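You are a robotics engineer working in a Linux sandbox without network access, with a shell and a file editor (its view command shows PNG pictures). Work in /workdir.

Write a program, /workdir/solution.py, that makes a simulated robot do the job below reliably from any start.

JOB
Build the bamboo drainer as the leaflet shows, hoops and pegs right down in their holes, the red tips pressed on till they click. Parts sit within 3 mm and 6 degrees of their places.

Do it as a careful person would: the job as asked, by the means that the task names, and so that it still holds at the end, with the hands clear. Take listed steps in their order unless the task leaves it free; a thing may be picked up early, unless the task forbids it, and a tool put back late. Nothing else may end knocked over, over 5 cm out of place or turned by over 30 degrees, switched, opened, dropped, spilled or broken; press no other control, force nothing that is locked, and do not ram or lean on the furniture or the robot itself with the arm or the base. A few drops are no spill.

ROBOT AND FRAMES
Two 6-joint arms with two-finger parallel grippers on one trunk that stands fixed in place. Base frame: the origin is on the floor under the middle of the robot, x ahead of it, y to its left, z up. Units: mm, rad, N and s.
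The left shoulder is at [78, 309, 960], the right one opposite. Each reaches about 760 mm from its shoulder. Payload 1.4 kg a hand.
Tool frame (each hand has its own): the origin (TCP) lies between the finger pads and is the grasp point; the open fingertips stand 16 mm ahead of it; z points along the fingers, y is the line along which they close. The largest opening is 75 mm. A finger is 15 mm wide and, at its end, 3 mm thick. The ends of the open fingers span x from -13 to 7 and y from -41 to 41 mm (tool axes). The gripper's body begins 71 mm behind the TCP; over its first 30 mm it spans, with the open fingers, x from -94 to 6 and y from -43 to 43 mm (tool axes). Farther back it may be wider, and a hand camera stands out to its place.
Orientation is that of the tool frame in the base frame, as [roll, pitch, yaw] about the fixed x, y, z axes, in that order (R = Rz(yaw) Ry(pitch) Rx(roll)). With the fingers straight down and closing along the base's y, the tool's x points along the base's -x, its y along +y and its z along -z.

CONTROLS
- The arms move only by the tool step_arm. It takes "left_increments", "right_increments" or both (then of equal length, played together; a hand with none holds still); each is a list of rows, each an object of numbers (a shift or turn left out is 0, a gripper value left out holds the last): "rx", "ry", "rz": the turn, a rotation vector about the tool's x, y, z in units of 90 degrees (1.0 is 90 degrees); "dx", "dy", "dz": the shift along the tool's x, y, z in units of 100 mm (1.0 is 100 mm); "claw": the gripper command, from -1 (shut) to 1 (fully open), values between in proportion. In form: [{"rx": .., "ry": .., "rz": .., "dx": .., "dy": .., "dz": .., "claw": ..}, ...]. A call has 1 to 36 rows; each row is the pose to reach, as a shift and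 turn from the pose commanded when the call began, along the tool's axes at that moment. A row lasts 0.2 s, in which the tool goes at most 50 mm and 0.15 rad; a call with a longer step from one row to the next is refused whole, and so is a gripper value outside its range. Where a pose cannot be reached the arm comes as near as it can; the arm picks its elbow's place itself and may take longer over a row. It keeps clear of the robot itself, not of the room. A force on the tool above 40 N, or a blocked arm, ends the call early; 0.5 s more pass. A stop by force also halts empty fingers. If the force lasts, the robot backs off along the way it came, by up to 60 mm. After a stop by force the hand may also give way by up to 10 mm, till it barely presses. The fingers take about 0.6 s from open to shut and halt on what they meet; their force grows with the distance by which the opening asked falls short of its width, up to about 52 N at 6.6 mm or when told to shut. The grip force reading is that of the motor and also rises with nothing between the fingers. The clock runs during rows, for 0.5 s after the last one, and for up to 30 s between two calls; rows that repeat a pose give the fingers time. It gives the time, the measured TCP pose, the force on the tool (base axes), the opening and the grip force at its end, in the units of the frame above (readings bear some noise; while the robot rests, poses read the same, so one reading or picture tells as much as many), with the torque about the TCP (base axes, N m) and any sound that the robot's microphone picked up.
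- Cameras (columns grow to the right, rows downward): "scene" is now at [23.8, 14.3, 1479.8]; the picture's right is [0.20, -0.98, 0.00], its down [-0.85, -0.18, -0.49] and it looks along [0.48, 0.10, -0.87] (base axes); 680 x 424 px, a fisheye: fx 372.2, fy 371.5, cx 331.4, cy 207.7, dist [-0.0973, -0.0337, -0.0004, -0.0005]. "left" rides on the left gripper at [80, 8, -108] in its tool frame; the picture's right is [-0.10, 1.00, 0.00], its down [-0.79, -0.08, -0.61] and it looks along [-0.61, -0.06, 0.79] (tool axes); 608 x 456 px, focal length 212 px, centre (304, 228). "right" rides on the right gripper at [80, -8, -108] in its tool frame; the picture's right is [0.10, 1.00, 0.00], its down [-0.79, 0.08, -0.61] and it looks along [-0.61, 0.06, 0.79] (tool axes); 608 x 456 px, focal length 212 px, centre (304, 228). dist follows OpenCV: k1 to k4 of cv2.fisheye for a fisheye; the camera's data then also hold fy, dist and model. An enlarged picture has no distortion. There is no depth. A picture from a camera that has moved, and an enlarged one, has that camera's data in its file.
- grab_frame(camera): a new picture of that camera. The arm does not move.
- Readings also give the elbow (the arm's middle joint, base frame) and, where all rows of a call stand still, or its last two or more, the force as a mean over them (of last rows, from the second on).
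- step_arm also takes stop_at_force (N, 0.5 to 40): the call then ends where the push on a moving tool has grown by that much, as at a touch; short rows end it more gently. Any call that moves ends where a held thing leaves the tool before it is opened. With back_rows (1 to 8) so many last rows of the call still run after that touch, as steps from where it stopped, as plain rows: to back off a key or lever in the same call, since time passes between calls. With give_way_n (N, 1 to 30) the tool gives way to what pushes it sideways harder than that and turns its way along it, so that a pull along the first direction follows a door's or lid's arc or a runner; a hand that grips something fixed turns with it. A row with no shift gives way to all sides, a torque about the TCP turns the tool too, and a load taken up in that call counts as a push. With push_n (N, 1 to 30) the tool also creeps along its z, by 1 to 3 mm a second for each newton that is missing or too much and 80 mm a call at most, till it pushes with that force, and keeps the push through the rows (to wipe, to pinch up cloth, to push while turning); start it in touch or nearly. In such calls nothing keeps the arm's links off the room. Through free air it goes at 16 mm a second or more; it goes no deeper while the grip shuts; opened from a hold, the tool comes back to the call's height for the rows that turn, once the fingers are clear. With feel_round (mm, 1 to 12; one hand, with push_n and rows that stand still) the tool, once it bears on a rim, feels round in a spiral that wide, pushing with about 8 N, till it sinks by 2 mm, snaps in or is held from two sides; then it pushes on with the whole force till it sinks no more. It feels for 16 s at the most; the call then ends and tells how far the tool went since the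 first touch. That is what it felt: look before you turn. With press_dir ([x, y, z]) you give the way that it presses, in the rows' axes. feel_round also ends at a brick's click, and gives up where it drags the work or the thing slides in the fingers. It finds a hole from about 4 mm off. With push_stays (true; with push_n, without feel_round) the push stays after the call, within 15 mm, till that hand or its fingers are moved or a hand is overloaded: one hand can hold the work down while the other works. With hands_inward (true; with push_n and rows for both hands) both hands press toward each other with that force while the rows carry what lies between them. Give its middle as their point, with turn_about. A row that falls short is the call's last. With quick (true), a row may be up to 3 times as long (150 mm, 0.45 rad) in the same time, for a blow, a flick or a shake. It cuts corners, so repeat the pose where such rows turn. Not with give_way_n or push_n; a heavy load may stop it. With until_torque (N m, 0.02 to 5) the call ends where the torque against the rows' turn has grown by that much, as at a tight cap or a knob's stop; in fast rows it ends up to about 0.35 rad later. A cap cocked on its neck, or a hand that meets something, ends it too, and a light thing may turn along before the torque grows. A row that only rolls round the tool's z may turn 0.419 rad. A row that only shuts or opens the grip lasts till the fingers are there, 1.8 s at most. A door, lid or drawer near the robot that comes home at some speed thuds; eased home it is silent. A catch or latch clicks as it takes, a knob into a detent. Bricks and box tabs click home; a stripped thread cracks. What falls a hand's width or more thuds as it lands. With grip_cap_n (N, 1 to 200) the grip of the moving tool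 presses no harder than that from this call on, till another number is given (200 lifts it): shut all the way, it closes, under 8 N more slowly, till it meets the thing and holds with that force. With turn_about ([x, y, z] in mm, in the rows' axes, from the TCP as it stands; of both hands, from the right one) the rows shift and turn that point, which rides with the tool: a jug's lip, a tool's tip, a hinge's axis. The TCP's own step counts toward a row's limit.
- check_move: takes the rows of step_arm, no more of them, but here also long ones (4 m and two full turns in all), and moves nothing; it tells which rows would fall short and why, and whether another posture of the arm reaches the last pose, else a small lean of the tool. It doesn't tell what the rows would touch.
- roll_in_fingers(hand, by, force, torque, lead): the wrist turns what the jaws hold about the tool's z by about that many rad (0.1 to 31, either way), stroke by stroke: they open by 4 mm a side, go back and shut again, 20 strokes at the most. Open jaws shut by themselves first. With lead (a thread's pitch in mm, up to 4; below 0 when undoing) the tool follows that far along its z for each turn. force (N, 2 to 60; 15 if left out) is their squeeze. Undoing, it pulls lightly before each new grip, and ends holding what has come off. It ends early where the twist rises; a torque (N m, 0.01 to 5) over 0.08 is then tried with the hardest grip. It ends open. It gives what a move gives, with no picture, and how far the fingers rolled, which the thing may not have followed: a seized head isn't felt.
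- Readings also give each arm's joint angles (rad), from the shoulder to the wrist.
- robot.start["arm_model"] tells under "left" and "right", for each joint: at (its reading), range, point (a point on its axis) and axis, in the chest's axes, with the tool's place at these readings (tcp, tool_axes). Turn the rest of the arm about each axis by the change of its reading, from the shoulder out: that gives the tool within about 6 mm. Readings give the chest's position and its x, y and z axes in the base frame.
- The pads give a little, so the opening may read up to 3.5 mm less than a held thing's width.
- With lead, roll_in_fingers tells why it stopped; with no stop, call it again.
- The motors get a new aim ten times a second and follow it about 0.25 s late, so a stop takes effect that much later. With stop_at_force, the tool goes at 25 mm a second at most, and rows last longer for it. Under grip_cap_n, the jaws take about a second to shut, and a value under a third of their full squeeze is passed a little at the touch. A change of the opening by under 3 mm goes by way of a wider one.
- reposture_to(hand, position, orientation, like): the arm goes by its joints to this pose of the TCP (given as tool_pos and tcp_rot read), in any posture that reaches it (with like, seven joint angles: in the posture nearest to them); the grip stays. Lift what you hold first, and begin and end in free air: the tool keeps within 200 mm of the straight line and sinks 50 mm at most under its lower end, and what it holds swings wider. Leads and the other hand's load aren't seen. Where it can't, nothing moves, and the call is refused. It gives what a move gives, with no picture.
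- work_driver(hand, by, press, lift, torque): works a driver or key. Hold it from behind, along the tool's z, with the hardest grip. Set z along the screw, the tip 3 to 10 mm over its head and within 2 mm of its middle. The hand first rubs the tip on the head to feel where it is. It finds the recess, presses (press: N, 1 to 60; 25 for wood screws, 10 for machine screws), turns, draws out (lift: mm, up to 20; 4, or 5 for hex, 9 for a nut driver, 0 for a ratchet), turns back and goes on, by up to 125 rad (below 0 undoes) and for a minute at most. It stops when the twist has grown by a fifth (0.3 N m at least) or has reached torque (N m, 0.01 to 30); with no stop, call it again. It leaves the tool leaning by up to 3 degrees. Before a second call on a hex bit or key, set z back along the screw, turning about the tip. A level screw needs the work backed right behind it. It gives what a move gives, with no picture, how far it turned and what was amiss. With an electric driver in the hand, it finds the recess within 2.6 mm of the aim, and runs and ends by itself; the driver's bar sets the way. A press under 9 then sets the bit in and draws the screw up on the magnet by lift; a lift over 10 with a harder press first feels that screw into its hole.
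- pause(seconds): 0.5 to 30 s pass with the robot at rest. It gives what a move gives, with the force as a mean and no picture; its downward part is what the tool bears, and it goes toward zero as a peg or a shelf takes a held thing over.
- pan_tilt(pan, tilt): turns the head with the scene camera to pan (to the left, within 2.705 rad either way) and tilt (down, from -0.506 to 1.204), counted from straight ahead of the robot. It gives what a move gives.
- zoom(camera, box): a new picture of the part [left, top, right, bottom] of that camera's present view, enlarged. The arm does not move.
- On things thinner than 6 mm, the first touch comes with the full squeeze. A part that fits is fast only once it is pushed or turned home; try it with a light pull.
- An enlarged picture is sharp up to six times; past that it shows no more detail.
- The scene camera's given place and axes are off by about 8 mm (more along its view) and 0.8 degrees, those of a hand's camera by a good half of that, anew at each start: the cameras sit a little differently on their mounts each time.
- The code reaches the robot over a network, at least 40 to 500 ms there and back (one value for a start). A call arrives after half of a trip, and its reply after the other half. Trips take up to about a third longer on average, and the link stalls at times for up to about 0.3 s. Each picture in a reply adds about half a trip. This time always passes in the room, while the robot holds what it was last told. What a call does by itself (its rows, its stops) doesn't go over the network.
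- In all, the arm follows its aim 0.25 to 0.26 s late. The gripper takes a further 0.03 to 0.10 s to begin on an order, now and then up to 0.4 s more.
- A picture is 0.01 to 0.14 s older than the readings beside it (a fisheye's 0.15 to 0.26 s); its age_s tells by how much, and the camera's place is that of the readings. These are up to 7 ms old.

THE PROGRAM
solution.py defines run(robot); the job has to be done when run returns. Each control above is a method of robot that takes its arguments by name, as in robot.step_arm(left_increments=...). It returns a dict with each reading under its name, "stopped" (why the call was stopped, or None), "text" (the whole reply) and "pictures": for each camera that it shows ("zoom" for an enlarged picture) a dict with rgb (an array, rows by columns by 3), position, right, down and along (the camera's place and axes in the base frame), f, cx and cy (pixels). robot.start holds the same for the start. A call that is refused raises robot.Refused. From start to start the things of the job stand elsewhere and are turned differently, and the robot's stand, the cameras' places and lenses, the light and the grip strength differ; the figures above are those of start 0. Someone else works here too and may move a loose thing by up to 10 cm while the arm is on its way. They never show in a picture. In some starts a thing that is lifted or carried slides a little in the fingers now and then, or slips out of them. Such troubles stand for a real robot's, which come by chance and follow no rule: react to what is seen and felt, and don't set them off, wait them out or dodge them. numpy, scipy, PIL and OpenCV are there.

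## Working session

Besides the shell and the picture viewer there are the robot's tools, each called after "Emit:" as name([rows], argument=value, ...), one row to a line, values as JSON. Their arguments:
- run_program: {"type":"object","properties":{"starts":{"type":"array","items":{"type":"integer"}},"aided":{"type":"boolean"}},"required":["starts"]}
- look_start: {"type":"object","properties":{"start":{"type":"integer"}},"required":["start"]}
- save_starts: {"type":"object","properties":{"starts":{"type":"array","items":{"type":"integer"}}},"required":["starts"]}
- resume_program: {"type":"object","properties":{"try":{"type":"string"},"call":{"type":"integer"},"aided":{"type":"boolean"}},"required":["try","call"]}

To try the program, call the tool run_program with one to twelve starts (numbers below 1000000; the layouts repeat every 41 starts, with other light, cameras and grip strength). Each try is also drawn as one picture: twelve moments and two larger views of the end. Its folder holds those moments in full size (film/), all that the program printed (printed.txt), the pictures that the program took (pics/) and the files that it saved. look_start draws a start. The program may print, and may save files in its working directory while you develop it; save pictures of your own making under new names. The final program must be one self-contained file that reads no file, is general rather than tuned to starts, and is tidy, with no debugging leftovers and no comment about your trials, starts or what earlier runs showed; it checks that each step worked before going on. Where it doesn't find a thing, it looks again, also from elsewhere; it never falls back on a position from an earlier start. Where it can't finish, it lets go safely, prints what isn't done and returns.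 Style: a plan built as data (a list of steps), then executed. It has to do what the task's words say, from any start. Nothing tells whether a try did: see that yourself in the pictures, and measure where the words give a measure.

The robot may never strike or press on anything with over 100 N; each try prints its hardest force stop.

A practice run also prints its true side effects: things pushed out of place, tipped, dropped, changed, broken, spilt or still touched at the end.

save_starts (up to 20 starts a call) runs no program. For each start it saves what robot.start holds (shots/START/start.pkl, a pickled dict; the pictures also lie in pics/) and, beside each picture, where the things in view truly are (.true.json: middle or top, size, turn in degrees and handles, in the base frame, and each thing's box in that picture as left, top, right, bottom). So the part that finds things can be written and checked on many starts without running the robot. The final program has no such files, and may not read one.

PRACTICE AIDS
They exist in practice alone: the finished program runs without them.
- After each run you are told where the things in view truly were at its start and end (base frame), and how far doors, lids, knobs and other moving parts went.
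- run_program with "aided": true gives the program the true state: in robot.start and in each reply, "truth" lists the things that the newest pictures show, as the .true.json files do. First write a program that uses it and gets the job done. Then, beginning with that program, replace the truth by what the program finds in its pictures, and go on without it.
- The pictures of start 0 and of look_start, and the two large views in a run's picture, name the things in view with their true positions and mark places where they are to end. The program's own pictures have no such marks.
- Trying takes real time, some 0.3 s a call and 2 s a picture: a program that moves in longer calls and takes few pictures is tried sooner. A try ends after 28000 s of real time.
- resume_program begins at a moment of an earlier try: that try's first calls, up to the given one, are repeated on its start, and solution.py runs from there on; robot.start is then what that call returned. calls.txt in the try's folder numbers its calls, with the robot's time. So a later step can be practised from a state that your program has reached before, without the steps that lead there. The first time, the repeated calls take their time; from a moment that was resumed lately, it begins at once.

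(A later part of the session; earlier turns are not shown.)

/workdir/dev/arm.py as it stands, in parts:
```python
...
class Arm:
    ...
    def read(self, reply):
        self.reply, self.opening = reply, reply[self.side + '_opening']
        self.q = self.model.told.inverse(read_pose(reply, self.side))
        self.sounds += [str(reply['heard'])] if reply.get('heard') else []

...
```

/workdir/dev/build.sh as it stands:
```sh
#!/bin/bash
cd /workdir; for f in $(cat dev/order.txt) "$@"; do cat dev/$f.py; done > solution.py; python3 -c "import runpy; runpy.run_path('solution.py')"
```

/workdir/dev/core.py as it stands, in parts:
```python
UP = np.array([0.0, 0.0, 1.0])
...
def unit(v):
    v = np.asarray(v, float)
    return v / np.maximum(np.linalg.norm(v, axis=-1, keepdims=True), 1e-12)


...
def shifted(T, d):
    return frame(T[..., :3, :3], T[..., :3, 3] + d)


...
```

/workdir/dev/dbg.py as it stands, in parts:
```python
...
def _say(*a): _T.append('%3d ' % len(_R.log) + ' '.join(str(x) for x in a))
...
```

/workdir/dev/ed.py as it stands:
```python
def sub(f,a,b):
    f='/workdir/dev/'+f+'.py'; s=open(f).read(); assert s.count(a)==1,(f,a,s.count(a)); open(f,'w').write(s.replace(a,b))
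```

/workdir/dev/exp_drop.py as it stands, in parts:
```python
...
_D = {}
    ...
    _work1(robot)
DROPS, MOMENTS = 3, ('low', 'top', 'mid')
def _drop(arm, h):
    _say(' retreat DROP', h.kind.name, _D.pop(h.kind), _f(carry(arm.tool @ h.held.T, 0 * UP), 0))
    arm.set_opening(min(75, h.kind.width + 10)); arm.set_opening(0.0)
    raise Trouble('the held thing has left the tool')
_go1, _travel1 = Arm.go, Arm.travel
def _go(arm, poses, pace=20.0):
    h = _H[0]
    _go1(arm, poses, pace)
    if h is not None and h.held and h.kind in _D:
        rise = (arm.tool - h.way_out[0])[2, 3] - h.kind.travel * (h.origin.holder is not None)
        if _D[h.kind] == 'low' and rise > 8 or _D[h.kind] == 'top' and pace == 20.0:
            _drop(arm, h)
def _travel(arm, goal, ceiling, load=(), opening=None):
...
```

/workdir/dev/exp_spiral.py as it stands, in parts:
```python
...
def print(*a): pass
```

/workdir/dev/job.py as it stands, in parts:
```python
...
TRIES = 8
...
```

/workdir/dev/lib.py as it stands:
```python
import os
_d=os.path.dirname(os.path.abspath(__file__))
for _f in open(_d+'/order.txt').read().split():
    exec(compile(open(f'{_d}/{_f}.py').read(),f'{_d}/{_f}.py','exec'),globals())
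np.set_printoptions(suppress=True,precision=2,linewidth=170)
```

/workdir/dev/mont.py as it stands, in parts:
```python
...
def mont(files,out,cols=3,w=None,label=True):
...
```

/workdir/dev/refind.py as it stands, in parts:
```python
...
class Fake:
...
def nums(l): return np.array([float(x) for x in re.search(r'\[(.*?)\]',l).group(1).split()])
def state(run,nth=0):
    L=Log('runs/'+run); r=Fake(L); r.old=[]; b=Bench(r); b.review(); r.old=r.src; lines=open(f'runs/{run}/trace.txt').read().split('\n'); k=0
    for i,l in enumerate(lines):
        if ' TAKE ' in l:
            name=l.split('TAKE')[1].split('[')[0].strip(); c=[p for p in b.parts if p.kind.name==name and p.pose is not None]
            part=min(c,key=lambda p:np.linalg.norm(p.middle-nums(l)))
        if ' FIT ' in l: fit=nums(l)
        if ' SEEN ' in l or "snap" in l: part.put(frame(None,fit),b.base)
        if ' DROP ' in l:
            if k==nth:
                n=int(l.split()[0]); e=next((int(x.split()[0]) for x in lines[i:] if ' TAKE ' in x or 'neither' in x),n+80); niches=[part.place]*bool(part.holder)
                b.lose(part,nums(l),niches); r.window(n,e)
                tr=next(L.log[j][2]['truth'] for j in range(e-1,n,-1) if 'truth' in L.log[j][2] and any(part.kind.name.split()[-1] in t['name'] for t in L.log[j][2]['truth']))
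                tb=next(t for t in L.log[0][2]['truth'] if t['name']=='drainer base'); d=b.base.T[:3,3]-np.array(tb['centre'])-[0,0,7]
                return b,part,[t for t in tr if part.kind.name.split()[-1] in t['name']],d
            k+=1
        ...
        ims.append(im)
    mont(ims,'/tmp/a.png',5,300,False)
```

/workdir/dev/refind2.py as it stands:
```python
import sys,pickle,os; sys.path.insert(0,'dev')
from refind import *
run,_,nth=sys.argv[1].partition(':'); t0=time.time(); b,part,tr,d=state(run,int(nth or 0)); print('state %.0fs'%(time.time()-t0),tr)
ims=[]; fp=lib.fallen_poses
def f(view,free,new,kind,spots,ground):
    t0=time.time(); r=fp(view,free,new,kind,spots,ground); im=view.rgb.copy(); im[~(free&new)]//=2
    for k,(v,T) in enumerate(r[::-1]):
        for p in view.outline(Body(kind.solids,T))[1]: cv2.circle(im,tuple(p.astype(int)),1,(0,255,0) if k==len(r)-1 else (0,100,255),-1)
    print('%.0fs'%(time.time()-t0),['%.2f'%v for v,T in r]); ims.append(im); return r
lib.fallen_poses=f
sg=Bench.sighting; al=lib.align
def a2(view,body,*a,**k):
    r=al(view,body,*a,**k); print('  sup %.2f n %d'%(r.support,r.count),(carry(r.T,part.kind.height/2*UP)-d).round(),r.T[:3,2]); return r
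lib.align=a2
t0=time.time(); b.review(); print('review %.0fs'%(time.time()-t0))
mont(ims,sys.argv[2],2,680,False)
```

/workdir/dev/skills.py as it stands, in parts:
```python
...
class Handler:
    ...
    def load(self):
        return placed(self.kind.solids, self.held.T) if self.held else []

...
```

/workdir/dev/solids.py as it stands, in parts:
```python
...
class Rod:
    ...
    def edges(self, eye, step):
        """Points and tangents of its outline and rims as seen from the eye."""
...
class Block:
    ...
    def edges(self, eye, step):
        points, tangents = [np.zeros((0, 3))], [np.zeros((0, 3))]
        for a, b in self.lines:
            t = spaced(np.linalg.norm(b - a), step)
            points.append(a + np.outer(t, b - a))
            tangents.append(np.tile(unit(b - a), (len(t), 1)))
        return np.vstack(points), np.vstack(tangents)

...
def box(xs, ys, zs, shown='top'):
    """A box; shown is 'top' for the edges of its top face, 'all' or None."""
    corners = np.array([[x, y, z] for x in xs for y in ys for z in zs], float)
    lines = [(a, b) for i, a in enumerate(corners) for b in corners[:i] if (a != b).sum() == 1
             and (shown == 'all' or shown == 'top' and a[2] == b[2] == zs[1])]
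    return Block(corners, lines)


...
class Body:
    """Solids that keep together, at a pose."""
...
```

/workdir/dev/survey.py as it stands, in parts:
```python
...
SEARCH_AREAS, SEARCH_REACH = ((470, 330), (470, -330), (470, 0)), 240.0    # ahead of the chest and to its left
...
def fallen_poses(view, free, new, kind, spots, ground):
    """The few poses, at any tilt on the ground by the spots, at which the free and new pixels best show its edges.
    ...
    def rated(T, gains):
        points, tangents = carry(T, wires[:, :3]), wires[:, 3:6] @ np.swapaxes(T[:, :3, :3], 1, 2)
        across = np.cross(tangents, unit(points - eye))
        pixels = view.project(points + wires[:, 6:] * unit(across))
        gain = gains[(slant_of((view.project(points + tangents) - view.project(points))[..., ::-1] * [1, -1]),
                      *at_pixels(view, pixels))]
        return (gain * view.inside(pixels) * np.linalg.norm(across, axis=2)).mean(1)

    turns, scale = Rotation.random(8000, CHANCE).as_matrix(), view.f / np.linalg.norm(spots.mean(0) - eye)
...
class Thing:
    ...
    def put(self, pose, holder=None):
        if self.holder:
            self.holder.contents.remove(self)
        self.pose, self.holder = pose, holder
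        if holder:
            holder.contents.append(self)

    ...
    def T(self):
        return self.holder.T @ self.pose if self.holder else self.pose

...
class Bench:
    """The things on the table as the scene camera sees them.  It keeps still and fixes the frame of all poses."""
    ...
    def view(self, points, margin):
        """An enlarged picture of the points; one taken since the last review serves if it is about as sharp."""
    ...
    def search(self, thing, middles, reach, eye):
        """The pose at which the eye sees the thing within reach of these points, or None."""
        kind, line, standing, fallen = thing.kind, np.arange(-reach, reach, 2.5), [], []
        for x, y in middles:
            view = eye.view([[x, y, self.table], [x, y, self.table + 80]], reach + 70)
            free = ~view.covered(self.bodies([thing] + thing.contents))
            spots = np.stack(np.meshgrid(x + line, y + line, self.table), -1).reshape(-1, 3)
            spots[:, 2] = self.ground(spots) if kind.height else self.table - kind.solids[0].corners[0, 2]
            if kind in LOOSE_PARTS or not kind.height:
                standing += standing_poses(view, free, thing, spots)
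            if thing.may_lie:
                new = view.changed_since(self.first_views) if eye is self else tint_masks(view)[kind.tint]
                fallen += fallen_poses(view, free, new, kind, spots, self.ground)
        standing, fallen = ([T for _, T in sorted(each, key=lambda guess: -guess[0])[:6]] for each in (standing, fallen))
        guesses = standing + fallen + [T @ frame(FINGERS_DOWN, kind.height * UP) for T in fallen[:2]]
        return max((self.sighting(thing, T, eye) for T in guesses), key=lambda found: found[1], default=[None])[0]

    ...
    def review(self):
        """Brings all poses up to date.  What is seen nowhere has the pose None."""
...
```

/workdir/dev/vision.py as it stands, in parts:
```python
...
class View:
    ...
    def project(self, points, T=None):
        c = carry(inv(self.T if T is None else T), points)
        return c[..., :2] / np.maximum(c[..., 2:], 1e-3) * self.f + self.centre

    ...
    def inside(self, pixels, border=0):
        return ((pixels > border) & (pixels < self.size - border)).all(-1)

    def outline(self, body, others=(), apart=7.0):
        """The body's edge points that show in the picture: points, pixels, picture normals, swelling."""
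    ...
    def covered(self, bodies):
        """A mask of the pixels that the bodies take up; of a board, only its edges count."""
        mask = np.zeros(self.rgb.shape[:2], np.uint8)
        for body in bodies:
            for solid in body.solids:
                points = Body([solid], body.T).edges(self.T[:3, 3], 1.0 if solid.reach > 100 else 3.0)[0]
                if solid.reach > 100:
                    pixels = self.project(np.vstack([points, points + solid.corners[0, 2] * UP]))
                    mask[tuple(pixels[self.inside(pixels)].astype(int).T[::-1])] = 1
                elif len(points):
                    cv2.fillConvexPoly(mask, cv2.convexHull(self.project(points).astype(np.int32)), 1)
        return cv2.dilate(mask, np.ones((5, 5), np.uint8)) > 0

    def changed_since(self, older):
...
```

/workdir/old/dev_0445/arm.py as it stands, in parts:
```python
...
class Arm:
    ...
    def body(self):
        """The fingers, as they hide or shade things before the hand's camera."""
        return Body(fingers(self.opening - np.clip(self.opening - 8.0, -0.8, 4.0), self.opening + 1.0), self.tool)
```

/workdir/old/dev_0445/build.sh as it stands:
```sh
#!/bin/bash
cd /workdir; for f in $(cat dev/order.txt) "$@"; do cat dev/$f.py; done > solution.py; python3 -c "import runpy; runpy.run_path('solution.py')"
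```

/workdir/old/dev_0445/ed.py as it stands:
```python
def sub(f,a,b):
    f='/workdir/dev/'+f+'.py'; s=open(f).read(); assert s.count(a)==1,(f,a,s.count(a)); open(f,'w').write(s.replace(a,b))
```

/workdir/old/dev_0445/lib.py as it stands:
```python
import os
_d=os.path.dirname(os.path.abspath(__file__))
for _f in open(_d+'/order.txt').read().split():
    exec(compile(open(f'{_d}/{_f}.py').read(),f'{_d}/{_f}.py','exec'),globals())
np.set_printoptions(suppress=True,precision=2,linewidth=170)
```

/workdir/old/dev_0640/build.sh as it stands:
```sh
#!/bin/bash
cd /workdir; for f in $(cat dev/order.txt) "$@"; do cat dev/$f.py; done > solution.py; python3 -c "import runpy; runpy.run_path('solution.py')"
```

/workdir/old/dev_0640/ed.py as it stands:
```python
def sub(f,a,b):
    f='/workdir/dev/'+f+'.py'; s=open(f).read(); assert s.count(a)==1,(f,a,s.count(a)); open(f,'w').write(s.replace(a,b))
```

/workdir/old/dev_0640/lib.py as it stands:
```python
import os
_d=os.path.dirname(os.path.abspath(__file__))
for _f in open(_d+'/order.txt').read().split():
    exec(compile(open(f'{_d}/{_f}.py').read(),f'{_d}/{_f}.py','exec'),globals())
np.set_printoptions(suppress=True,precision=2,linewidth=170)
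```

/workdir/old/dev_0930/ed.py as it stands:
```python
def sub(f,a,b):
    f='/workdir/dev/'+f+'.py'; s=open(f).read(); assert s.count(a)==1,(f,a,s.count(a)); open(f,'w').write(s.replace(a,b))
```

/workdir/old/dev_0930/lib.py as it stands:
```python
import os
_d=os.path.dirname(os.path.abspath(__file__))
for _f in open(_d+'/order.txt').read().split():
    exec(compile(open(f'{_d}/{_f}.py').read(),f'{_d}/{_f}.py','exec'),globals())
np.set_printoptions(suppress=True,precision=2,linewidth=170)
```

```bash
cd /workdir; cat > /tmp/p.py <<'E'
import sys; sys.path.insert(0,'dev')
from refind import *
L=Log('runs/029_start55'); r=Fake(L); r.old=[]; b=Bench(r)
tb=next(t for t in L.log[0][2]['truth'] if t['name']=='drainer base'); d=b.base.T[:3,3]-np.array(tb['centre'])-[0,0,7]
al=lib.align
def a2(view,body,*a,**k):
    r=al(view,body,*a,**k)
    if len(body.solids)==4: print('  sup %.2f n %d'%(r.support,r.count),(body.T[:3,3]-d).round(),(r.T[:3,3]-d).round(),round(view.f))
    return r
lib.align=a2
t0=time.time(); b.review(); print(time.time()-t0)
print([p.pose is not None and (p.middle-d).round().tolist() for p in b.parts[-6:]])
E
python3 /tmp/p.py | cut -c1-200 | tail -28; head -5 runs/029_start55/trace.txt; head -32 runs/029_start55/calls.txt | cut -c1-100 | tail -28 | awk '{printf "%s %s %s %s; ",$1,$2,$3,$4}'
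```

```text
  sup 0.95 n 29 [ 421. -334.  760.] [ 421. -334.  760.] 1486
  sup 0.94 n 27 [ 436. -402.  760.] [ 435. -403.  760.] 1486
  sup 0.94 n 29 [ 464. -309.  760.] [ 463. -309.  760.] 1486
  sup 0.31 n 29 [ 451. -304.  760.] [ 450. -303.  760.] 1486
  sup 0.94 n 27 [ 436. -402.  760.] [ 435. -403.  760.] 1486
  sup 0.94 n 29 [ 464. -309.  760.] [ 463. -309.  760.] 1486
  sup 0.31 n 29 [ 451. -304.  760.] [ 450. -303.  760.] 1486
  sup 0.36 n 29 [ 429. -392.  760.] [ 424. -393.  760.] 1486
  sup 0.94 n 27 [ 436. -402.  760.] [ 435. -403.  760.] 1486
  sup 0.36 n 29 [ 429. -392.  760.] [ 424. -393.  760.] 1486
  sup 0.32 n 27 [ 491. -392.  760.] [ 488. -393.  760.] 1486
  sup 0.32 n 27 [ 491. -392.  760.] [ 488. -393.  760.] 1486
59.2988498210907
[[680.0, 341.0, 805.0], [641.0, 262.0, 815.0], [421.0, -334.0, 770.0], [463.0, -309.0, 770.0], [435.0, -403.0, 770.0], False]
  1 DROPS [('short peg', 'mid'), ('low hoop', 'top'), ('tall hoop', 'mid')]
 33    fit pic None solids 1 sup 0.96 n 108 moved [1.1 -3.0 1.6][-0.2 -0.1 0.3]
 67    fit pic None solids 1 sup 0.95 n 114 moved [1.6 1.2 -7.8][0.1 -0.0 0.2]
 88 TAKE tall hoop [526 309 811] lean 59 left 
 90    fit pic 48 solids 53 sup 0.89 n 461 moved [1.0 -2.5 0.1][0.4 0.0 -0.4]
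5 10.3 s grab_frame; 6 10.5 s zoom; 7 10.7 s zoom; 8 10.9 s zoom; 9 11.2 s zoom; 10 20.9 s zoom; 11 29.1 s zoom; 12 36.6 s zoom; 13 36.9 s zoom; 14 52.1 s zoom; 15 52.4 s zoom; 16 53.2 s zoom; 17 63.8 s step_arm; 18 64.6 s step_arm; 19 64.7 s zoom; 20 64.9 s zoom; 21 72.0 s step_arm; 22 72.8 s step_arm; 23 72.8 s zoom; 24 73.1 s zoom; 25 77.9 s step_arm; 26 78.7 s step_arm; 27 78.8 s zoom; 28 79.0 s zoom; 29 83.7 s step_arm; 30 84.5 s step_arm; 31 84.6 s zoom; 32 84.9 s zoom; 
```

```bash
cd /workdir/dev; python3 - <<'E'
from ed import sub
sub('vision','''        """A mask of the pixels that the bodies take up; of a board, only its edges count."""
        mask = np.zeros(self.rgb.shape[:2], np.uint8)
        for body in bodies:
            for solid in body.solids:
                points = Body([solid], body.T).edges(self.T[:3, 3], 1.0 if solid.reach > 100 else 3.0)[0]
                if solid.reach > 100:
                    pixels = self.project(np.vstack([points, points + solid.corners[0, 2] * UP]))
                    mask[tuple(pixels[self.inside(pixels)].astype(int).T[::-1])] = 1
                elif len(points):
                    cv2.fillConvexPoly(mask, cv2.convexHull(self.project(points).astype(np.int32)), 1)
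        return cv2.dilate(mask, np.ones((5, 5), np.uint8)) > 0
''','''        """A mask of the pixels that the bodies take up, leaving out boards."""
        mask = np.zeros(self.rgb.shape[:2], np.uint8)
        for body in bodies:
            for solid in body.solids:
                pixels = self.project(Body([solid], body.T).edges(self.T[:3, 3], 3.0)[0])
                if solid.reach < 100 and len(pixels):
                    cv2.fillConvexPoly(mask, cv2.convexHull(pixels.astype(np.int32)), 1)
        return cv2.dilate(mask, np.ones((5, 5), np.uint8)) > 0

    def edged(self, bodies):
        """A mask of the pixels on the bodies' edges."""
        mask = np.zeros(self.rgb.shape[:2], np.uint8)
        for body in bodies:
            mask[tuple(self.outline(body, apart=2.0)[1].astype(int).T[::-1])] = 1
        return cv2.dilate(mask, np.ones((7, 7), np.uint8)) > 0
''')
sub('survey','''                fallen += fallen_poses(view, free, new, kind, spots, self.ground)
''','''                boards = [Body([box(*board.kind.solids[0].corners[[0, -1]].T, 'all')], board.T)
                          for board in self.boards if board.pose is not None]
                fallen += fallen_poses(view, free & ~view.edged(boards), new, kind, spots, self.ground)
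''')
E
cd ..; python3 - <<'E'
s=open('dev/refind.py').read()
s=s.replace("L=Log('runs/'+run); r=Fake(L); r.old=[]; b=Bench(r); b.review(); r.old=r.src;","L=Log('runs/'+run); r=Fake(L); r.old=[]; b=Bench(r); first(b,run); r.old=r.src;")
s=s.replace("def state(","""def first(b,run):
    import pickle,os
    f='/tmp/first_'+run
    if os.path.exists(f):
        for t,T in zip(b.things,pickle.load(open(f,'rb'))): t.put(T)
        for x,y in b.chest[:2]+SEARCH_AREAS: b.view([[x,y,b.table],[x,y,b.table+80]],SEARCH_REACH+70)
        b.first_views=list(b.views)
    else:
        b.review(); pickle.dump([t.pose for t in b.things],open(f,'wb'))
def state(""").replace("mont(ims,'/tmp/a.png',5,300,False)","mont(ims,'/tmp/rf_%s.png'%sys.argv[1].replace(':','_'),5,300,False)")
open('dev/refind.py','w').write(s)
E
export OMP_NUM_THREADS=1; python3 dev/refind.py 029_start46 029_start47 > /tmp/o1 2>&1 & python3 dev/refind.py 029_start55 029_start42:1 > /tmp/o2 2>&1; wait; cut -c1-200 /tmp/o1 /tmp/o2
```

```text
029_start46 tall hoop None [363. 364. 803.] tilt 94 true [339.0, 329.0, 794.0] 82 7s
029_start47 long peg None [ 475. -104.  749.] tilt 89 true [476.0, -104.0, 747.0] 90 5s
029_start55 tall hoop LOST
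029_start42 divider None [674. 209. 764.] tilt 86 true [678.0, 211.0, 759.0] 90 12s
```

```bash
cd /workdir; python3 dev/refind2.py 029_start46 /tmp/a.png | tail -10 | cut -c1-100; python3 -c "
import cv2; a=cv2.imread('/tmp/a.png')[100:420,230:580]; b=cv2.imread('/tmp/rf_029_start46.png')[:,:300]; a=cv2.resize(a,None,fx=2,fy=2); import numpy as np; cv2.imwrite('/tmp/b.png',np.hstack([a,cv2.resize(b,(640,640))]))"
```

```text
5s ['0.35', '0.35', '0.35', '0.35', '0.34', '0.33']
  sup 0.54 n 131 [337. 328. 792.] [ 0.79 -0.62  0.03]
  sup 0.57 n 111 [376. 358. 804.] [-0.82  0.57  0.08]
  sup 0.53 n 158 [362. 367. 807.] [ 0.86 -0.46 -0.23]
  sup 0.57 n 168 [339. 320. 799.] [ 0.84 -0.39 -0.38]
  sup 0.63 n 107 [367. 361. 809.] [ 0.75 -0.65  0.09]
  sup 0.56 n 92 [363. 365. 807.] [-0.8   0.6   0.04]
  sup 0.43 n 148 [334. 331. 792.] [-0.78  0.62  0.01]
  sup 0.50 n 107 [373. 360. 804.] [ 0.8  -0.6  -0.02]
review 6s
```

View /tmp/b.png

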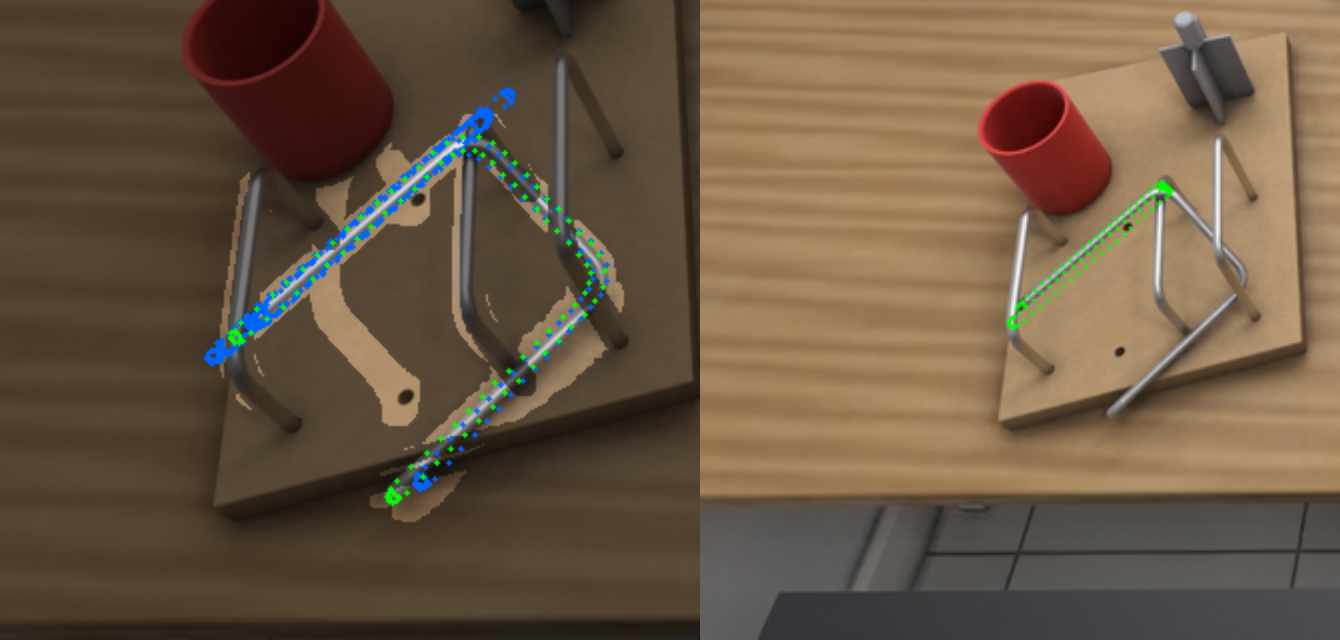

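```bash
cd /workdir/dev; python3 - <<'E'
from ed import sub
sub('survey','''        return (gain * view.inside(pixels) * np.linalg.norm(across, axis=2)).mean(1)
''','''        edge_on = 1 - np.abs((T[:, :3, 0] * unit(T[:, :3, 3] - eye)).sum(1)) if len(kind.feet) > 1 else 0.0
        return (gain * view.inside(pixels) * np.linalg.norm(across, axis=2)).mean(1) * (1 - edge_on ** 4 / 2)
''')
s=open('exp_drop.py').read()
s=s.replace("DROPS, MOMENTS = 3, ('low', 'top', 'mid')","DROPS, MOMENTS, TRIES = 7, ('low', 'low', 'high'), 5")
s=s.replace("if _D[h.kind] == 'low' and rise > 8 or _D[h.kind] == 'top' and pace == 20.0:\n            _drop(arm, h)","""if rise > 8:
            extra = {'low': 8.0, 'high': 35.0}[_D[h.kind]]
            _go1(arm, [shifted(arm.tool, [_RNG.normal() * 2, _RNG.normal() * 2, extra])], 10.0)
            _drop(arm, h)""")
s=s.replace("_D = {}\n","_D = {}; _RNG = np.random.default_rng(1)\n")
s+='''
_plan1, _insist1 = make_plan, insist
def make_plan(base, arms):
    plan = _plan1(base, arms); first = [next(s for s in plan if s.number == n) for n in range(2, 8)]
    return first + [s for s in plan if s.number == 8 and s.spot[:2] == first[-1].spot[:2]]
def insist(action, *a):
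    if action is not carry_out: return _insist1(action, *a)
    try: _insist1(action, *a); _say(' RESULT ok', a[2].kind.name)
    except Trouble as t:
        _say(' RESULT FAILED', a[2].kind.name, t); print('FAILED', a[2].kind.name)
        for p in list(a[0].parts):
            if p.pose is None and p.kind is a[2].kind: a[0].parts.remove(p)
def print(*a):
    if a[0].startswith('FAILED'): __import__('builtins').print(*a)
'''
open('exp_drop2.py','w').write(s)
open('drops.py','w').write('''import sys,glob,re,pickle,numpy as np
for d in sorted(glob.glob('/workdir/runs/'+sys.argv[1]+'*')):
    L=pickle.load(open(d+'/log.pkl','rb'))['log']; out=[d.split('/')[-1]]
    for l in open(d+'/trace.txt'):
        n=l.split()[0]
        if ' DROP ' in l:
            name=' '.join(l.split('DROP ')[1].split('[')[0].split()[:-1]); p=np.array(re.search(r'\\[(.*?)\\]',l).group(1).split(),float)
            out.append('\\n '+n+' '+l.split('DROP ')[1].split('[')[0])
            for j in range(int(n)+4,min(int(n)+14,len(L))):
                c=[t for t in L[j][2].get('truth',[]) if name.split()[-1] in t['name'].split()[-1] and (len(name.split())==1 or name.split()[0] in t['name'] or 'tip' in name)]
                if c and L[j][0]=='zoom':
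                    t=min(c,key=lambda t:np.linalg.norm(t['centre'][:2]-p[:2])-(300 if t['tilt']>8 else 0))
                    if t['tilt']>8 or np.linalg.norm(t['centre'][:2]-p[:2])<40: out.append('true %s tilt %d;'%([int(x) for x in t['centre']],t['tilt'])); break
        elif 'SEARCH' in l: out.append('S'+l.split()[0]+('a' if 'Arm' in l else '')+re.split('Arm|Bench',l)[1].strip())
        elif 'TUMBLED' in l: out.append('take%s/%s'%(n,l.split('lean')[1].split()[0]))
        elif 'FIT' in l and 'base' not in l: out.append('stopover'+l.split('FIT')[1].strip())
        elif 'Trouble' in l and 'has left' not in l and 'retreat' in l: out.append(n+':'+l.split('Trouble:')[1].strip().replace('the hand does not see','unseen').replace('the ','')[:34]+';')
        elif 'RESULT' in l: out.append(l.split()[2])
        elif 'Error' in l: out.append(l)
    print(' '.join(out))
''')
E
cd ..; bash dev/build.sh rec dbg exp_drop2
```

```text
(no output)
```

Emit:
run_program(starts=[52,53,54,56], aided=true)

```text
start 52: the program ran to its end; ended at 1324 s after 632 calls; force stops 0; side effects: none; picture: runs/030_start52/film.png
truly, at the start (base frame, mm): drainer base middle [482.0, 30.0, 758.0], turned -8.0 degrees; tall plate hoop middle [411.0, 404.0, 801.0], turned -92.0 degrees; tall plate hoop middle [408.0, 316.0, 801.0], turned -92.0 degrees; low plate hoop middle [413.0, 448.0, 783.0], turned -92.0 degrees; low plate hoop middle [409.0, 360.0, 783.0], turned -92.0 degrees; cutlery cup middle [515.0, 424.0, 805.0], turned 137.0 degrees; cup divider middle [567.0, 310.0, 815.0], turned -73.0 degrees; long cup peg middle [529.0, -166.0, 810.0], turned -79.0 degrees; long cup peg middle [542.0, -234.0, 810.0], turned -79.0 degrees; short cup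 peg middle [465.0, -178.0, 790.0], turned -79.0 degrees; short cup peg middle [478.0, -247.0, 790.0], turned -79.0 degrees; peg tip middle [401.0, -190.0, 770.0], turned 101.0 degrees; peg tip middle [415.0, -259.0, 770.0], turned 101.0 degrees; peg tip middle [350.0, -200.0, 770.0], turned 101.0 degrees; peg tip middle [354.0, -284.0, 770.0], turned -29.0 degrees; hoop packing middle [470.0, 380.0, 750.0], turned -92.0 degrees
truly, at the end (base frame, mm): drainer base middle [482.0, 30.0, 758.0], turned -8.0 degrees; tall plate hoop middle [411.0, 404.0, 801.0], turned -92.0 degrees; tall plate hoop middle [378.0, 44.0, 805.0], turned -8.0 degrees; low plate hoop middle [440.0, 35.0, 787.0], turned 172.0 degrees; low plate hoop middle [398.0, 372.0, 763.0], turned 172.0 degrees; cutlery cup middle [605.0, 15.0, 810.0], turned 122.0 degrees; cup divider middle [606.0, 15.0, 824.0], turned -98.0 degrees; long cup peg middle [528.0, -165.0, 810.0], turned -78.0 degrees; long cup peg middle [560.0, 72.0, 814.0], turned -33.0 degrees; short cup peg middle [464.0, -177.0, 790.0], turned -79.0 degrees; short cup peg middle [546.0, -27.0, 794.0], turned -6.0 degrees; peg tip middle [400.0, -190.0, 770.0], turned 101.0 degrees; peg tip middle [546.0, -27.0, 843.0], turned 176.0 degrees; peg tip middle [349.0, -200.0, 770.0], turned 101.0 degrees; peg tip middle [353.0, -283.0, 770.0], turned -29.0 degrees

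start 53: the program ran to its end; ended at 5495 s after 3425 calls; force stops 0; side effects: none; picture: runs/030_start53/film.png
truly, at the start (base frame, mm): drainer base middle [529.0, -75.0, 758.0], turned 99.0 degrees; tall plate hoop middle [421.0, 264.0, 801.0], turned -87.0 degrees; tall plate hoop middle [426.0, 176.0, 801.0], turned -87.0 degrees; low plate hoop middle [419.0, 308.0, 783.0], turned -87.0 degrees; low plate hoop middle [424.0, 220.0, 783.0], turned -87.0 degrees; cutlery cup middle [522.0, 305.0, 805.0], turned 53.0 degrees; cup divider middle [560.0, 204.0, 815.0], turned -87.0 degrees; long cup peg middle [571.0, -370.0, 810.0], turned -95.0 degrees; long cup peg middle [565.0, -440.0, 810.0], turned -95.0 degrees; short cup peg middle [506.0, -364.0, 790.0], turned -95.0 degrees; short cup peg middle [500.0, -434.0, 790.0], turned -95.0 degrees; peg tip middle [441.0, -358.0, 770.0], turned 85.0 degrees; peg tip middle [438.0, -442.0, 770.0], turned 66.0 degrees; peg tip middle [390.0, -353.0, 770.0], turned 85.0 degrees; peg tip middle [383.0, -423.0, 770.0], turned 85.0 degrees; hoop packing middle [482.0, 245.0, 750.0], turned -87.0 degrees
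truly, at the end (base frame, mm): drainer base middle [528.0, -77.0, 758.0], turned 100.0 degrees; tall plate hoop middle [445.0, 242.0, 794.0], turned 172.0 degrees; tall plate hoop middle [553.0, -214.0, 805.0], turned -80.0 degrees; low plate hoop middle [419.0, 308.0, 783.0], turned -87.0 degrees; low plate hoop middle [423.0, 219.0, 783.0], turned -87.0 degrees; cutlery cup middle [510.0, 43.0, 805.0], turned 57.0 degrees; cup divider middle [566.0, 189.0, 815.0], turned -86.0 degrees; long cup peg middle [565.0, -353.0, 810.0], turned -91.0 degrees; long cup peg middle [465.0, -16.0, 814.0], turned 180.0 degrees; short cup peg middle [501.0, -351.0, 790.0], turned -96.0 degrees; short cup peg middle [539.0, -422.0, 767.0], turned -91.0 degrees; peg tip middle [435.0, -351.0, 770.0], turned 88.0 degrees; peg tip middle [427.0, -432.0, 770.0], turned 152.0 degrees; peg tip middle [382.0, -349.0, 770.0], turned 88.0 degrees; peg tip middle [379.0, -417.0, 770.0], turned 88.0 degrees
FAILED low hoop
FAILED divider
FAILED short peg
FAILED red tip

start 54: the program ran to its end; ended at 1209 s after 640 calls; force stops 1, the hardest at 40 N; side effects: none; picture: runs/030_start54/film.png
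truly, at the start (base frame, mm): drainer base middle [427.0, 8.0, 758.0], turned 153.0 degrees; tall plate hoop middle [347.0, 346.0, 801.0], turned -90.0 degrees; tall plate hoop middle [348.0, 258.0, 801.0], turned -90.0 degrees; low plate hoop middle [347.0, 390.0, 783.0], turned -90.0 degrees; low plate hoop middle [347.0, 302.0, 783.0], turned -90.0 degrees; cutlery cup middle [453.0, 374.0, 805.0], turned 111.0 degrees; cup divider middle [493.0, 258.0, 815.0], turned -33.0 degrees; long cup peg middle [480.0, -229.0, 810.0], turned -72.0 degrees; long cup peg middle [502.0, -295.0, 810.0], turned -72.0 degrees; short cup peg middle [418.0, -249.0, 790.0], turned -72.0 degrees; short cup peg middle [440.0, -315.0, 790.0], turned -72.0 degrees; peg tip middle [357.0, -269.0, 770.0], turned 108.0 degrees; peg tip middle [379.0, -336.0, 770.0], turned 108.0 degrees; peg tip middle [307.0, -286.0, 770.0], turned 108.0 degrees; peg tip middle [343.0, -377.0, 770.0], turned 97.0 degrees; peg packing middle [410.0, -288.0, 750.0], turned -72.0 degrees
truly, at the end (base frame, mm): drainer base middle [427.0, 8.0, 758.0], turned 153.0 degrees; tall plate hoop middle [550.0, -56.0, 805.0], turned 153.0 degrees; tall plate hoop middle [363.0, 259.0, 763.0], turned 100.0 degrees; low plate hoop middle [347.0, 390.0, 783.0], turned -90.0 degrees; low plate hoop middle [493.0, -26.0, 787.0], turned -27.0 degrees; cutlery cup middle [316.0, 63.0, 810.0], turned -126.0 degrees; cup divider middle [316.0, 64.0, 824.0], turned -27.0 degrees; long cup peg middle [399.0, -37.0, 814.0], turned -77.0 degrees; long cup peg middle [502.0, -295.0, 810.0], turned -72.0 degrees; short cup peg middle [419.0, -249.0, 790.0], turned -65.0 degrees; short cup peg middle [445.0, 53.0,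 794.0], turned -61.0 degrees; peg tip middle [357.0, -269.0, 770.0], turned 108.0 degrees; peg tip middle [378.0, -335.0, 770.0], turned 108.0 degrees; peg tip middle [307.0, -285.0, 770.0], turned 108.0 degrees; peg tip middle [445.0, 53.0, 844.0], turned -10.0 degrees

start 56: the program ran to its end; ended at 1109 s after 578 calls; force stops 0; side effects: none; picture: runs/030_start56/film.png
truly, at the start (base frame, mm): drainer base middle [449.0, -113.0, 758.0], turned 86.0 degrees; tall plate hoop middle [445.0, 223.0, 801.0], turned -95.0 degrees; tall plate hoop middle [437.0, 136.0, 801.0], turned -95.0 degrees; low plate hoop middle [450.0, 267.0, 783.0], turned -95.0 degrees; low plate hoop middle [441.0, 180.0, 783.0], turned -95.0 degrees; cutlery cup middle [582.0, 234.0, 805.0], turned -95.0 degrees; cup divider middle [575.0, 123.0, 815.0], turned 50.0 degrees; long cup peg middle [570.0, -365.0, 810.0], turned -84.0 degrees; long cup peg middle [577.0, -434.0, 810.0], turned -84.0 degrees; short cup peg middle [505.0, -371.0, 790.0], turned -84.0 degrees; short cup peg middle [512.0, -441.0, 790.0], turned -84.0 degrees; peg tip middle [447.0, -447.0, 770.0], turned 96.0 degrees; peg tip middle [396.0, -452.0, 770.0], turned 96.0 degrees; peg packing middle [489.0, -408.0, 750.0], turned -84.0 degrees; hoop packing middle [503.0, 196.0, 750.0], turned -95.0 degrees
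truly, at the end (base frame, mm): drainer base middle [449.0, -113.0, 758.0], turned 86.0 degrees; tall plate hoop middle [440.0, 169.0, 766.0], turned 172.0 degrees; tall plate hoop middle [438.0, -250.0, 805.0], turned -94.0 degrees; low plate hoop middle [444.0, -187.0, 787.0], turned -95.0 degrees; low plate hoop middle [424.0, 171.0, 763.0], turned 45.0 degrees; cutlery cup middle [457.0, 11.0, 810.0], turned -151.0 degrees; cup divider middle [458.0, 10.0, 824.0], turned 86.0 degrees; long cup peg middle [403.0, -37.0, 814.0], turned -44.0 degrees; long cup peg middle [576.0, -434.0, 810.0], turned -84.0 degrees; short cup peg middle [505.0, -371.0, 790.0], turned -84.0 degrees; short cup peg middle [503.0, -45.0, 794.0], turned -44.0 degrees; peg tip middle [425.0, -353.0, 770.0], turned 113.0 degrees; peg tip middle [447.0, -447.0, 770.0], turned 96.0 degrees; peg tip middle [386.0, -382.0, 770.0], turned 95.0 degrees; peg tip middle [503.0, -45.0, 843.0], turned -59.0 degrees
```

```bash
cd /workdir && cp -r dev old/dev_1500 && ls runs | tail -15 && wc -l dev/{head,core,solids,vision,parts,hand,planner,survey,arm,calib,skills,job}.py && python3 dev/drops.py 030 | cut -c1-220 | head -120
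```

```text
028_start50
028_start55
028_start57
028_start58
028_start59
029_start42
029_start43
029_start46
029_start47
029_start51
029_start55
030_start52
030_start53
030_start54
030_start56
    9 dev/head.py
  135 dev/core.py
  204 dev/solids.py
  189 dev/vision.py
  108 dev/parts.py
   23 dev/hand.py
  145 dev/planner.py
  381 dev/survey.py
  208 dev/arm.py
   66 dev/calib.py
  354 dev/skills.py
  126 dev/job.py
 1948 total
030_start52 
 95 tall hoop high  true [406, 264, 757] tilt 105; S105[408 258 757][-0.0 -1.0 -0.3] take105/30 119:fingers closed to 0 mm on tall hoo; S130[399 260 759][-0.1 -1.0 -0.3] take130/30 145:fingers closed to 0 mm on tall hoo;
 234 low hoop low  true [398, 372, 763] tilt 90; S245[399 364 767][-0.4 0.9 -0.0] ok 
 294 cup low  true [510, 415, 805] tilt 0; S305[514 410 805][0.0 0.0 1.0] ok 
 356 divider high  true [565, 310, 815] tilt 0; S365[569 304 815][0.0 0.0 1.0] ok 
 416 long peg high  true [529, -166, 810] tilt 0; ok 
 495 short peg high  true [441, -253, 778] tilt 69; S506[437 -257 781][-0.9 -0.2 0.4] take506/43 ok 
 578 red tip low  true [411, -259, 770] tilt 0; S589[410 -263 769][0.0 0.0 1.0] ok
030_start53 
 108 tall hoop low  true [446, 243, 794] tilt 90; S119[443 253 791][-0.1 -1.0 -0.0] ok 213:neither hand can bring low hoop to; 216:neither hand can bring low hoop to; 219:neither hand can bring low hoop to; 222:neither h
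 245 cup low  true [251, 524, 1097] tilt 46; 256:unseen cup between its fingers; stopover[520.5 315.7 752.4] None [0.0 0.0 1.0] S271[546 315 799][0.0 0.0 1.0] ok 
 418 divider high  true [548, 206, 815] tilt 0; S427[546 216 809][0.0 0.0 1.0] 793:divider does not go into its place; 1142:divider does not go into its place; stopover[546.4 216.1 754.2] None [0.0 0.0 1.0] 1476:divider 
 2814 long peg high  true [572, -370, 810] tilt 0; ok 
 2896 short peg high  true [543, -437, 767] tilt 90; S2907[550 -425 762][1.0 -0.1 -0.0] 2923:unseen base where it was; 2930:unseen base where it was; stopover[-35.0 20.0 -16.0] peg packing [0.0 0.0 1.0] 2976:unseen base 
 3140 red tip high  true [434, -431, 770] tilt 0; S3151[441 -421 763][0.0 0.0 1.0] 3165:unseen base where it was; 3172:unseen base where it was; stopover[441.3 -421.0 753.0] None [0.0 0.0 1.0] 3199:unseen base where it w
030_start54 
 101 tall hoop low  true [351, 202, 766] tilt 87; S113[353 199 772][-0.0 -1.0 0.0] take113/34 124:stopped in row 2 (left hand): forc; S134[364 256 765][-0.2 -1.0 -0.0] ok 
 223 low hoop low  true [347, 390, 783] tilt 0; ok 
 321 cup low  true [451, 375, 805] tilt 0; S332[455 374 807][-0.0 -0.0 1.0] ok 
 383 divider low  true [485, 262, 815] tilt 0; S393[488 260 818][0.0 0.0 1.0] ok 
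 449 long peg high  true [480, -228, 810] tilt 0; ok 
 506 short peg low  true [419, -248, 790] tilt 0; ok 
 573 red tip low  true [357, -269, 770] tilt 0; S584[362 -271 770][0.0 0.0 1.0] ok
030_start56 
 103 tall hoop low  true [463, 201, 795] tilt 84; S115[465 188 792][-0.4 -0.9 0.2] ok 
 202 low hoop low  true [424, 171, 763] tilt 90; S214[441 159 765][-0.1 -1.0 -0.0] S215[423 162 760][0.2 -1.0 -0.0] ok 
 277 cup high  true [598, 228, 805] tilt 0; S288[603 218 800][0.0 0.0 1.0] ok 
 346 divider low  true [568, 122, 815] tilt 0; S356[571 112 810][0.0 0.0 1.0] ok 
 419 long peg low  true [573, -367, 811] tilt 4; ok 
 481 short peg low  true [259, -496, 1121] tilt 45; ok 
 531 red tip low  true [386, -382, 770] tilt 0; S542[386 -390 764][0.0 0.0 1.0] ok
```

```bash
cd /workdir && cat dev/job.py && cat dev/build.sh
```

```text
# ---------------------------------------------------------------- the job

TRIES = 8
SETBACKS = (Trouble, ArithmeticError, ValueError)
LOOKOUTS = ((300, 150), (440, 150), (440, 400), (300, 400))    # ahead of the chest and out to the arm's side


def make_plan(base, arms):
    """The leaflet's steps in its order; within one, the place farthest from the arm comes first."""
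    def far_first(step):
        root = arms[step.number > 5].model.root
        return step.number, -np.linalg.norm((carry(base, step.spot) - root)[:2])

    return sorted(LEAFLET, key=far_first)


def insist(action, *arguments):
    """Does something, anew as long as it goes wrong; the last trouble is passed on."""
    for _ in range(TRIES - 1):
        try:
            return action(*arguments)
        except SETBACKS as trouble:
            print(f'Once more: {trouble}.')
    return action(*arguments)


def look_around(bench, arms, thing):
    """Looks from above, with the hands' cameras, for a thing that the scene camera does not show."""
    ceiling = bench.ceiling()
    for arm in arms:
        for ahead, aside in LOOKOUTS:
            if thing.pose is None:
                spot = bench.chest[:2] + (ahead, aside * np.sign(arm.rest[0]))
                outward = unit(spot - arm.model.root[:2])
                arm.travel(arm.reach(aimed([*spot, ceiling + 40.0], np.arctan2(*outward[::-1]), 0.2)), ceiling)
                thing.put(bench.search(thing, [spot + 110.0 * outward], 170.0, arm))
        arm.park(ceiling)


def handler_for(bench, arms, parts, place, care):
    """A handler for the handiest of the parts, by the nearest arm that can bring it to the place; or None."""
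    for arm in sorted(arms, key=lambda arm: abs(arm.model.root[1] - parts[0].middle[1])):
        found = cheapest_grasp([bench.site(arm, part, part.place, care) for part in parts],
                               bench.site(arm, parts[0], place, care))
        if found:
            return Handler(arm, bench, parts[found[0]], found[1])
    return None


def choose(bench, arms, kind, goal):
    """A handler for a part of that kind, and where it is to go: to the goal, or to a stopover on its way there.
    First comes a part that is in its place but not yet home, then one that has tumbled."""
    candidates = goal.holder.parts_at(goal.pose, kind) or [
        part for part in bench.parts if part.kind is kind and part.holder is not bench.base]
    if all((part.holder or part).pose is None for part in candidates):
        look_around(bench, arms, candidates[0].holder or candidates[0])
    parts = [part for part in candidates if (part.holder or part).pose is not None]
    if not parts:
        raise Trouble(f'the {kind.name} is nowhere to be seen')
    for care in USUAL_CARE, LESS_CARE:
        for group in [part for part in parts if not stands(part.T)], [part for part in parts if stands(part.T)]:
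            handler = group and handler_for(bench, arms, group, goal, care)
            if handler:
                return handler, goal
    for part in parts:
        for stopover in bench.stopovers(part):
            if any(cheapest_grasp([bench.site(arm, part, stopover)], bench.site(arm, part, goal)) for arm in arms):
                handler = handler_for(bench, arms, [part], stopover, USUAL_CARE)
                if handler:
                    return handler, stopover
    raise Trouble(f'neither hand can bring the {kind.name} to its place')


def move(bench, handler, place):
    """Takes the part to the place.  However that goes, the hand ends empty and out of the way."""
    try:
        handler.take()
        handler.deliver(place)
    except Trouble as trouble:
        bench.failed.append(handler.arm.tool)
        insist(handler.retreat)
        if not handler.held:
            raise
        print(f'Once more: {trouble}.')
        bench.review()
        handler.deliver(place)
    finally:
        insist(handler.leave_off)


def carry_out(bench, arms, step):
    """Gets a part home in the step's place."""
    goal = Place(frame(None, step.spot), bench.base)

    def is_done():
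        return any(part.is_fitted for part in bench.base.parts_at(goal.pose, step.kind))

    if not is_done():
        bench.review()
    if not is_done():
        move(bench, *choose(bench, arms, step.kind, goal))
    if not is_done():
        raise Trouble(f'the {step.kind.name} has been set down to be taken in another way')


def run(robot):
    to_do = list(LEAFLET)
    try:
        arms = [Arm(robot, side) for side in ('left', 'right')]
        for arm in arms:
            insist(arm.park, lowest(fingers(FULL_OPENING), arm.tool) - HEADROOM)
        bench = insist(Bench, robot)
        insist(bench.review)
        for arm in arms:
            insist(calibrate, arm, bench)
        for step in make_plan(bench.base.T, arms):
            bench.failed = []
            insist(carry_out, bench, arms, step)
            to_do.remove(step)
        print('The drainer is built.')
    except (*SETBACKS, robot.Refused) as trouble:
        print(f'Stopped: {trouble}.')
    for step in to_do:
        print(f'Not done: step {step.number}, a {step.kind.name}.')
#!/bin/bash
cd /workdir; for f in $(cat dev/order.txt) "$@"; do cat dev/$f.py; done > solution.py; python3 -c "import runpy; runpy.run_path('solution.py')"
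```

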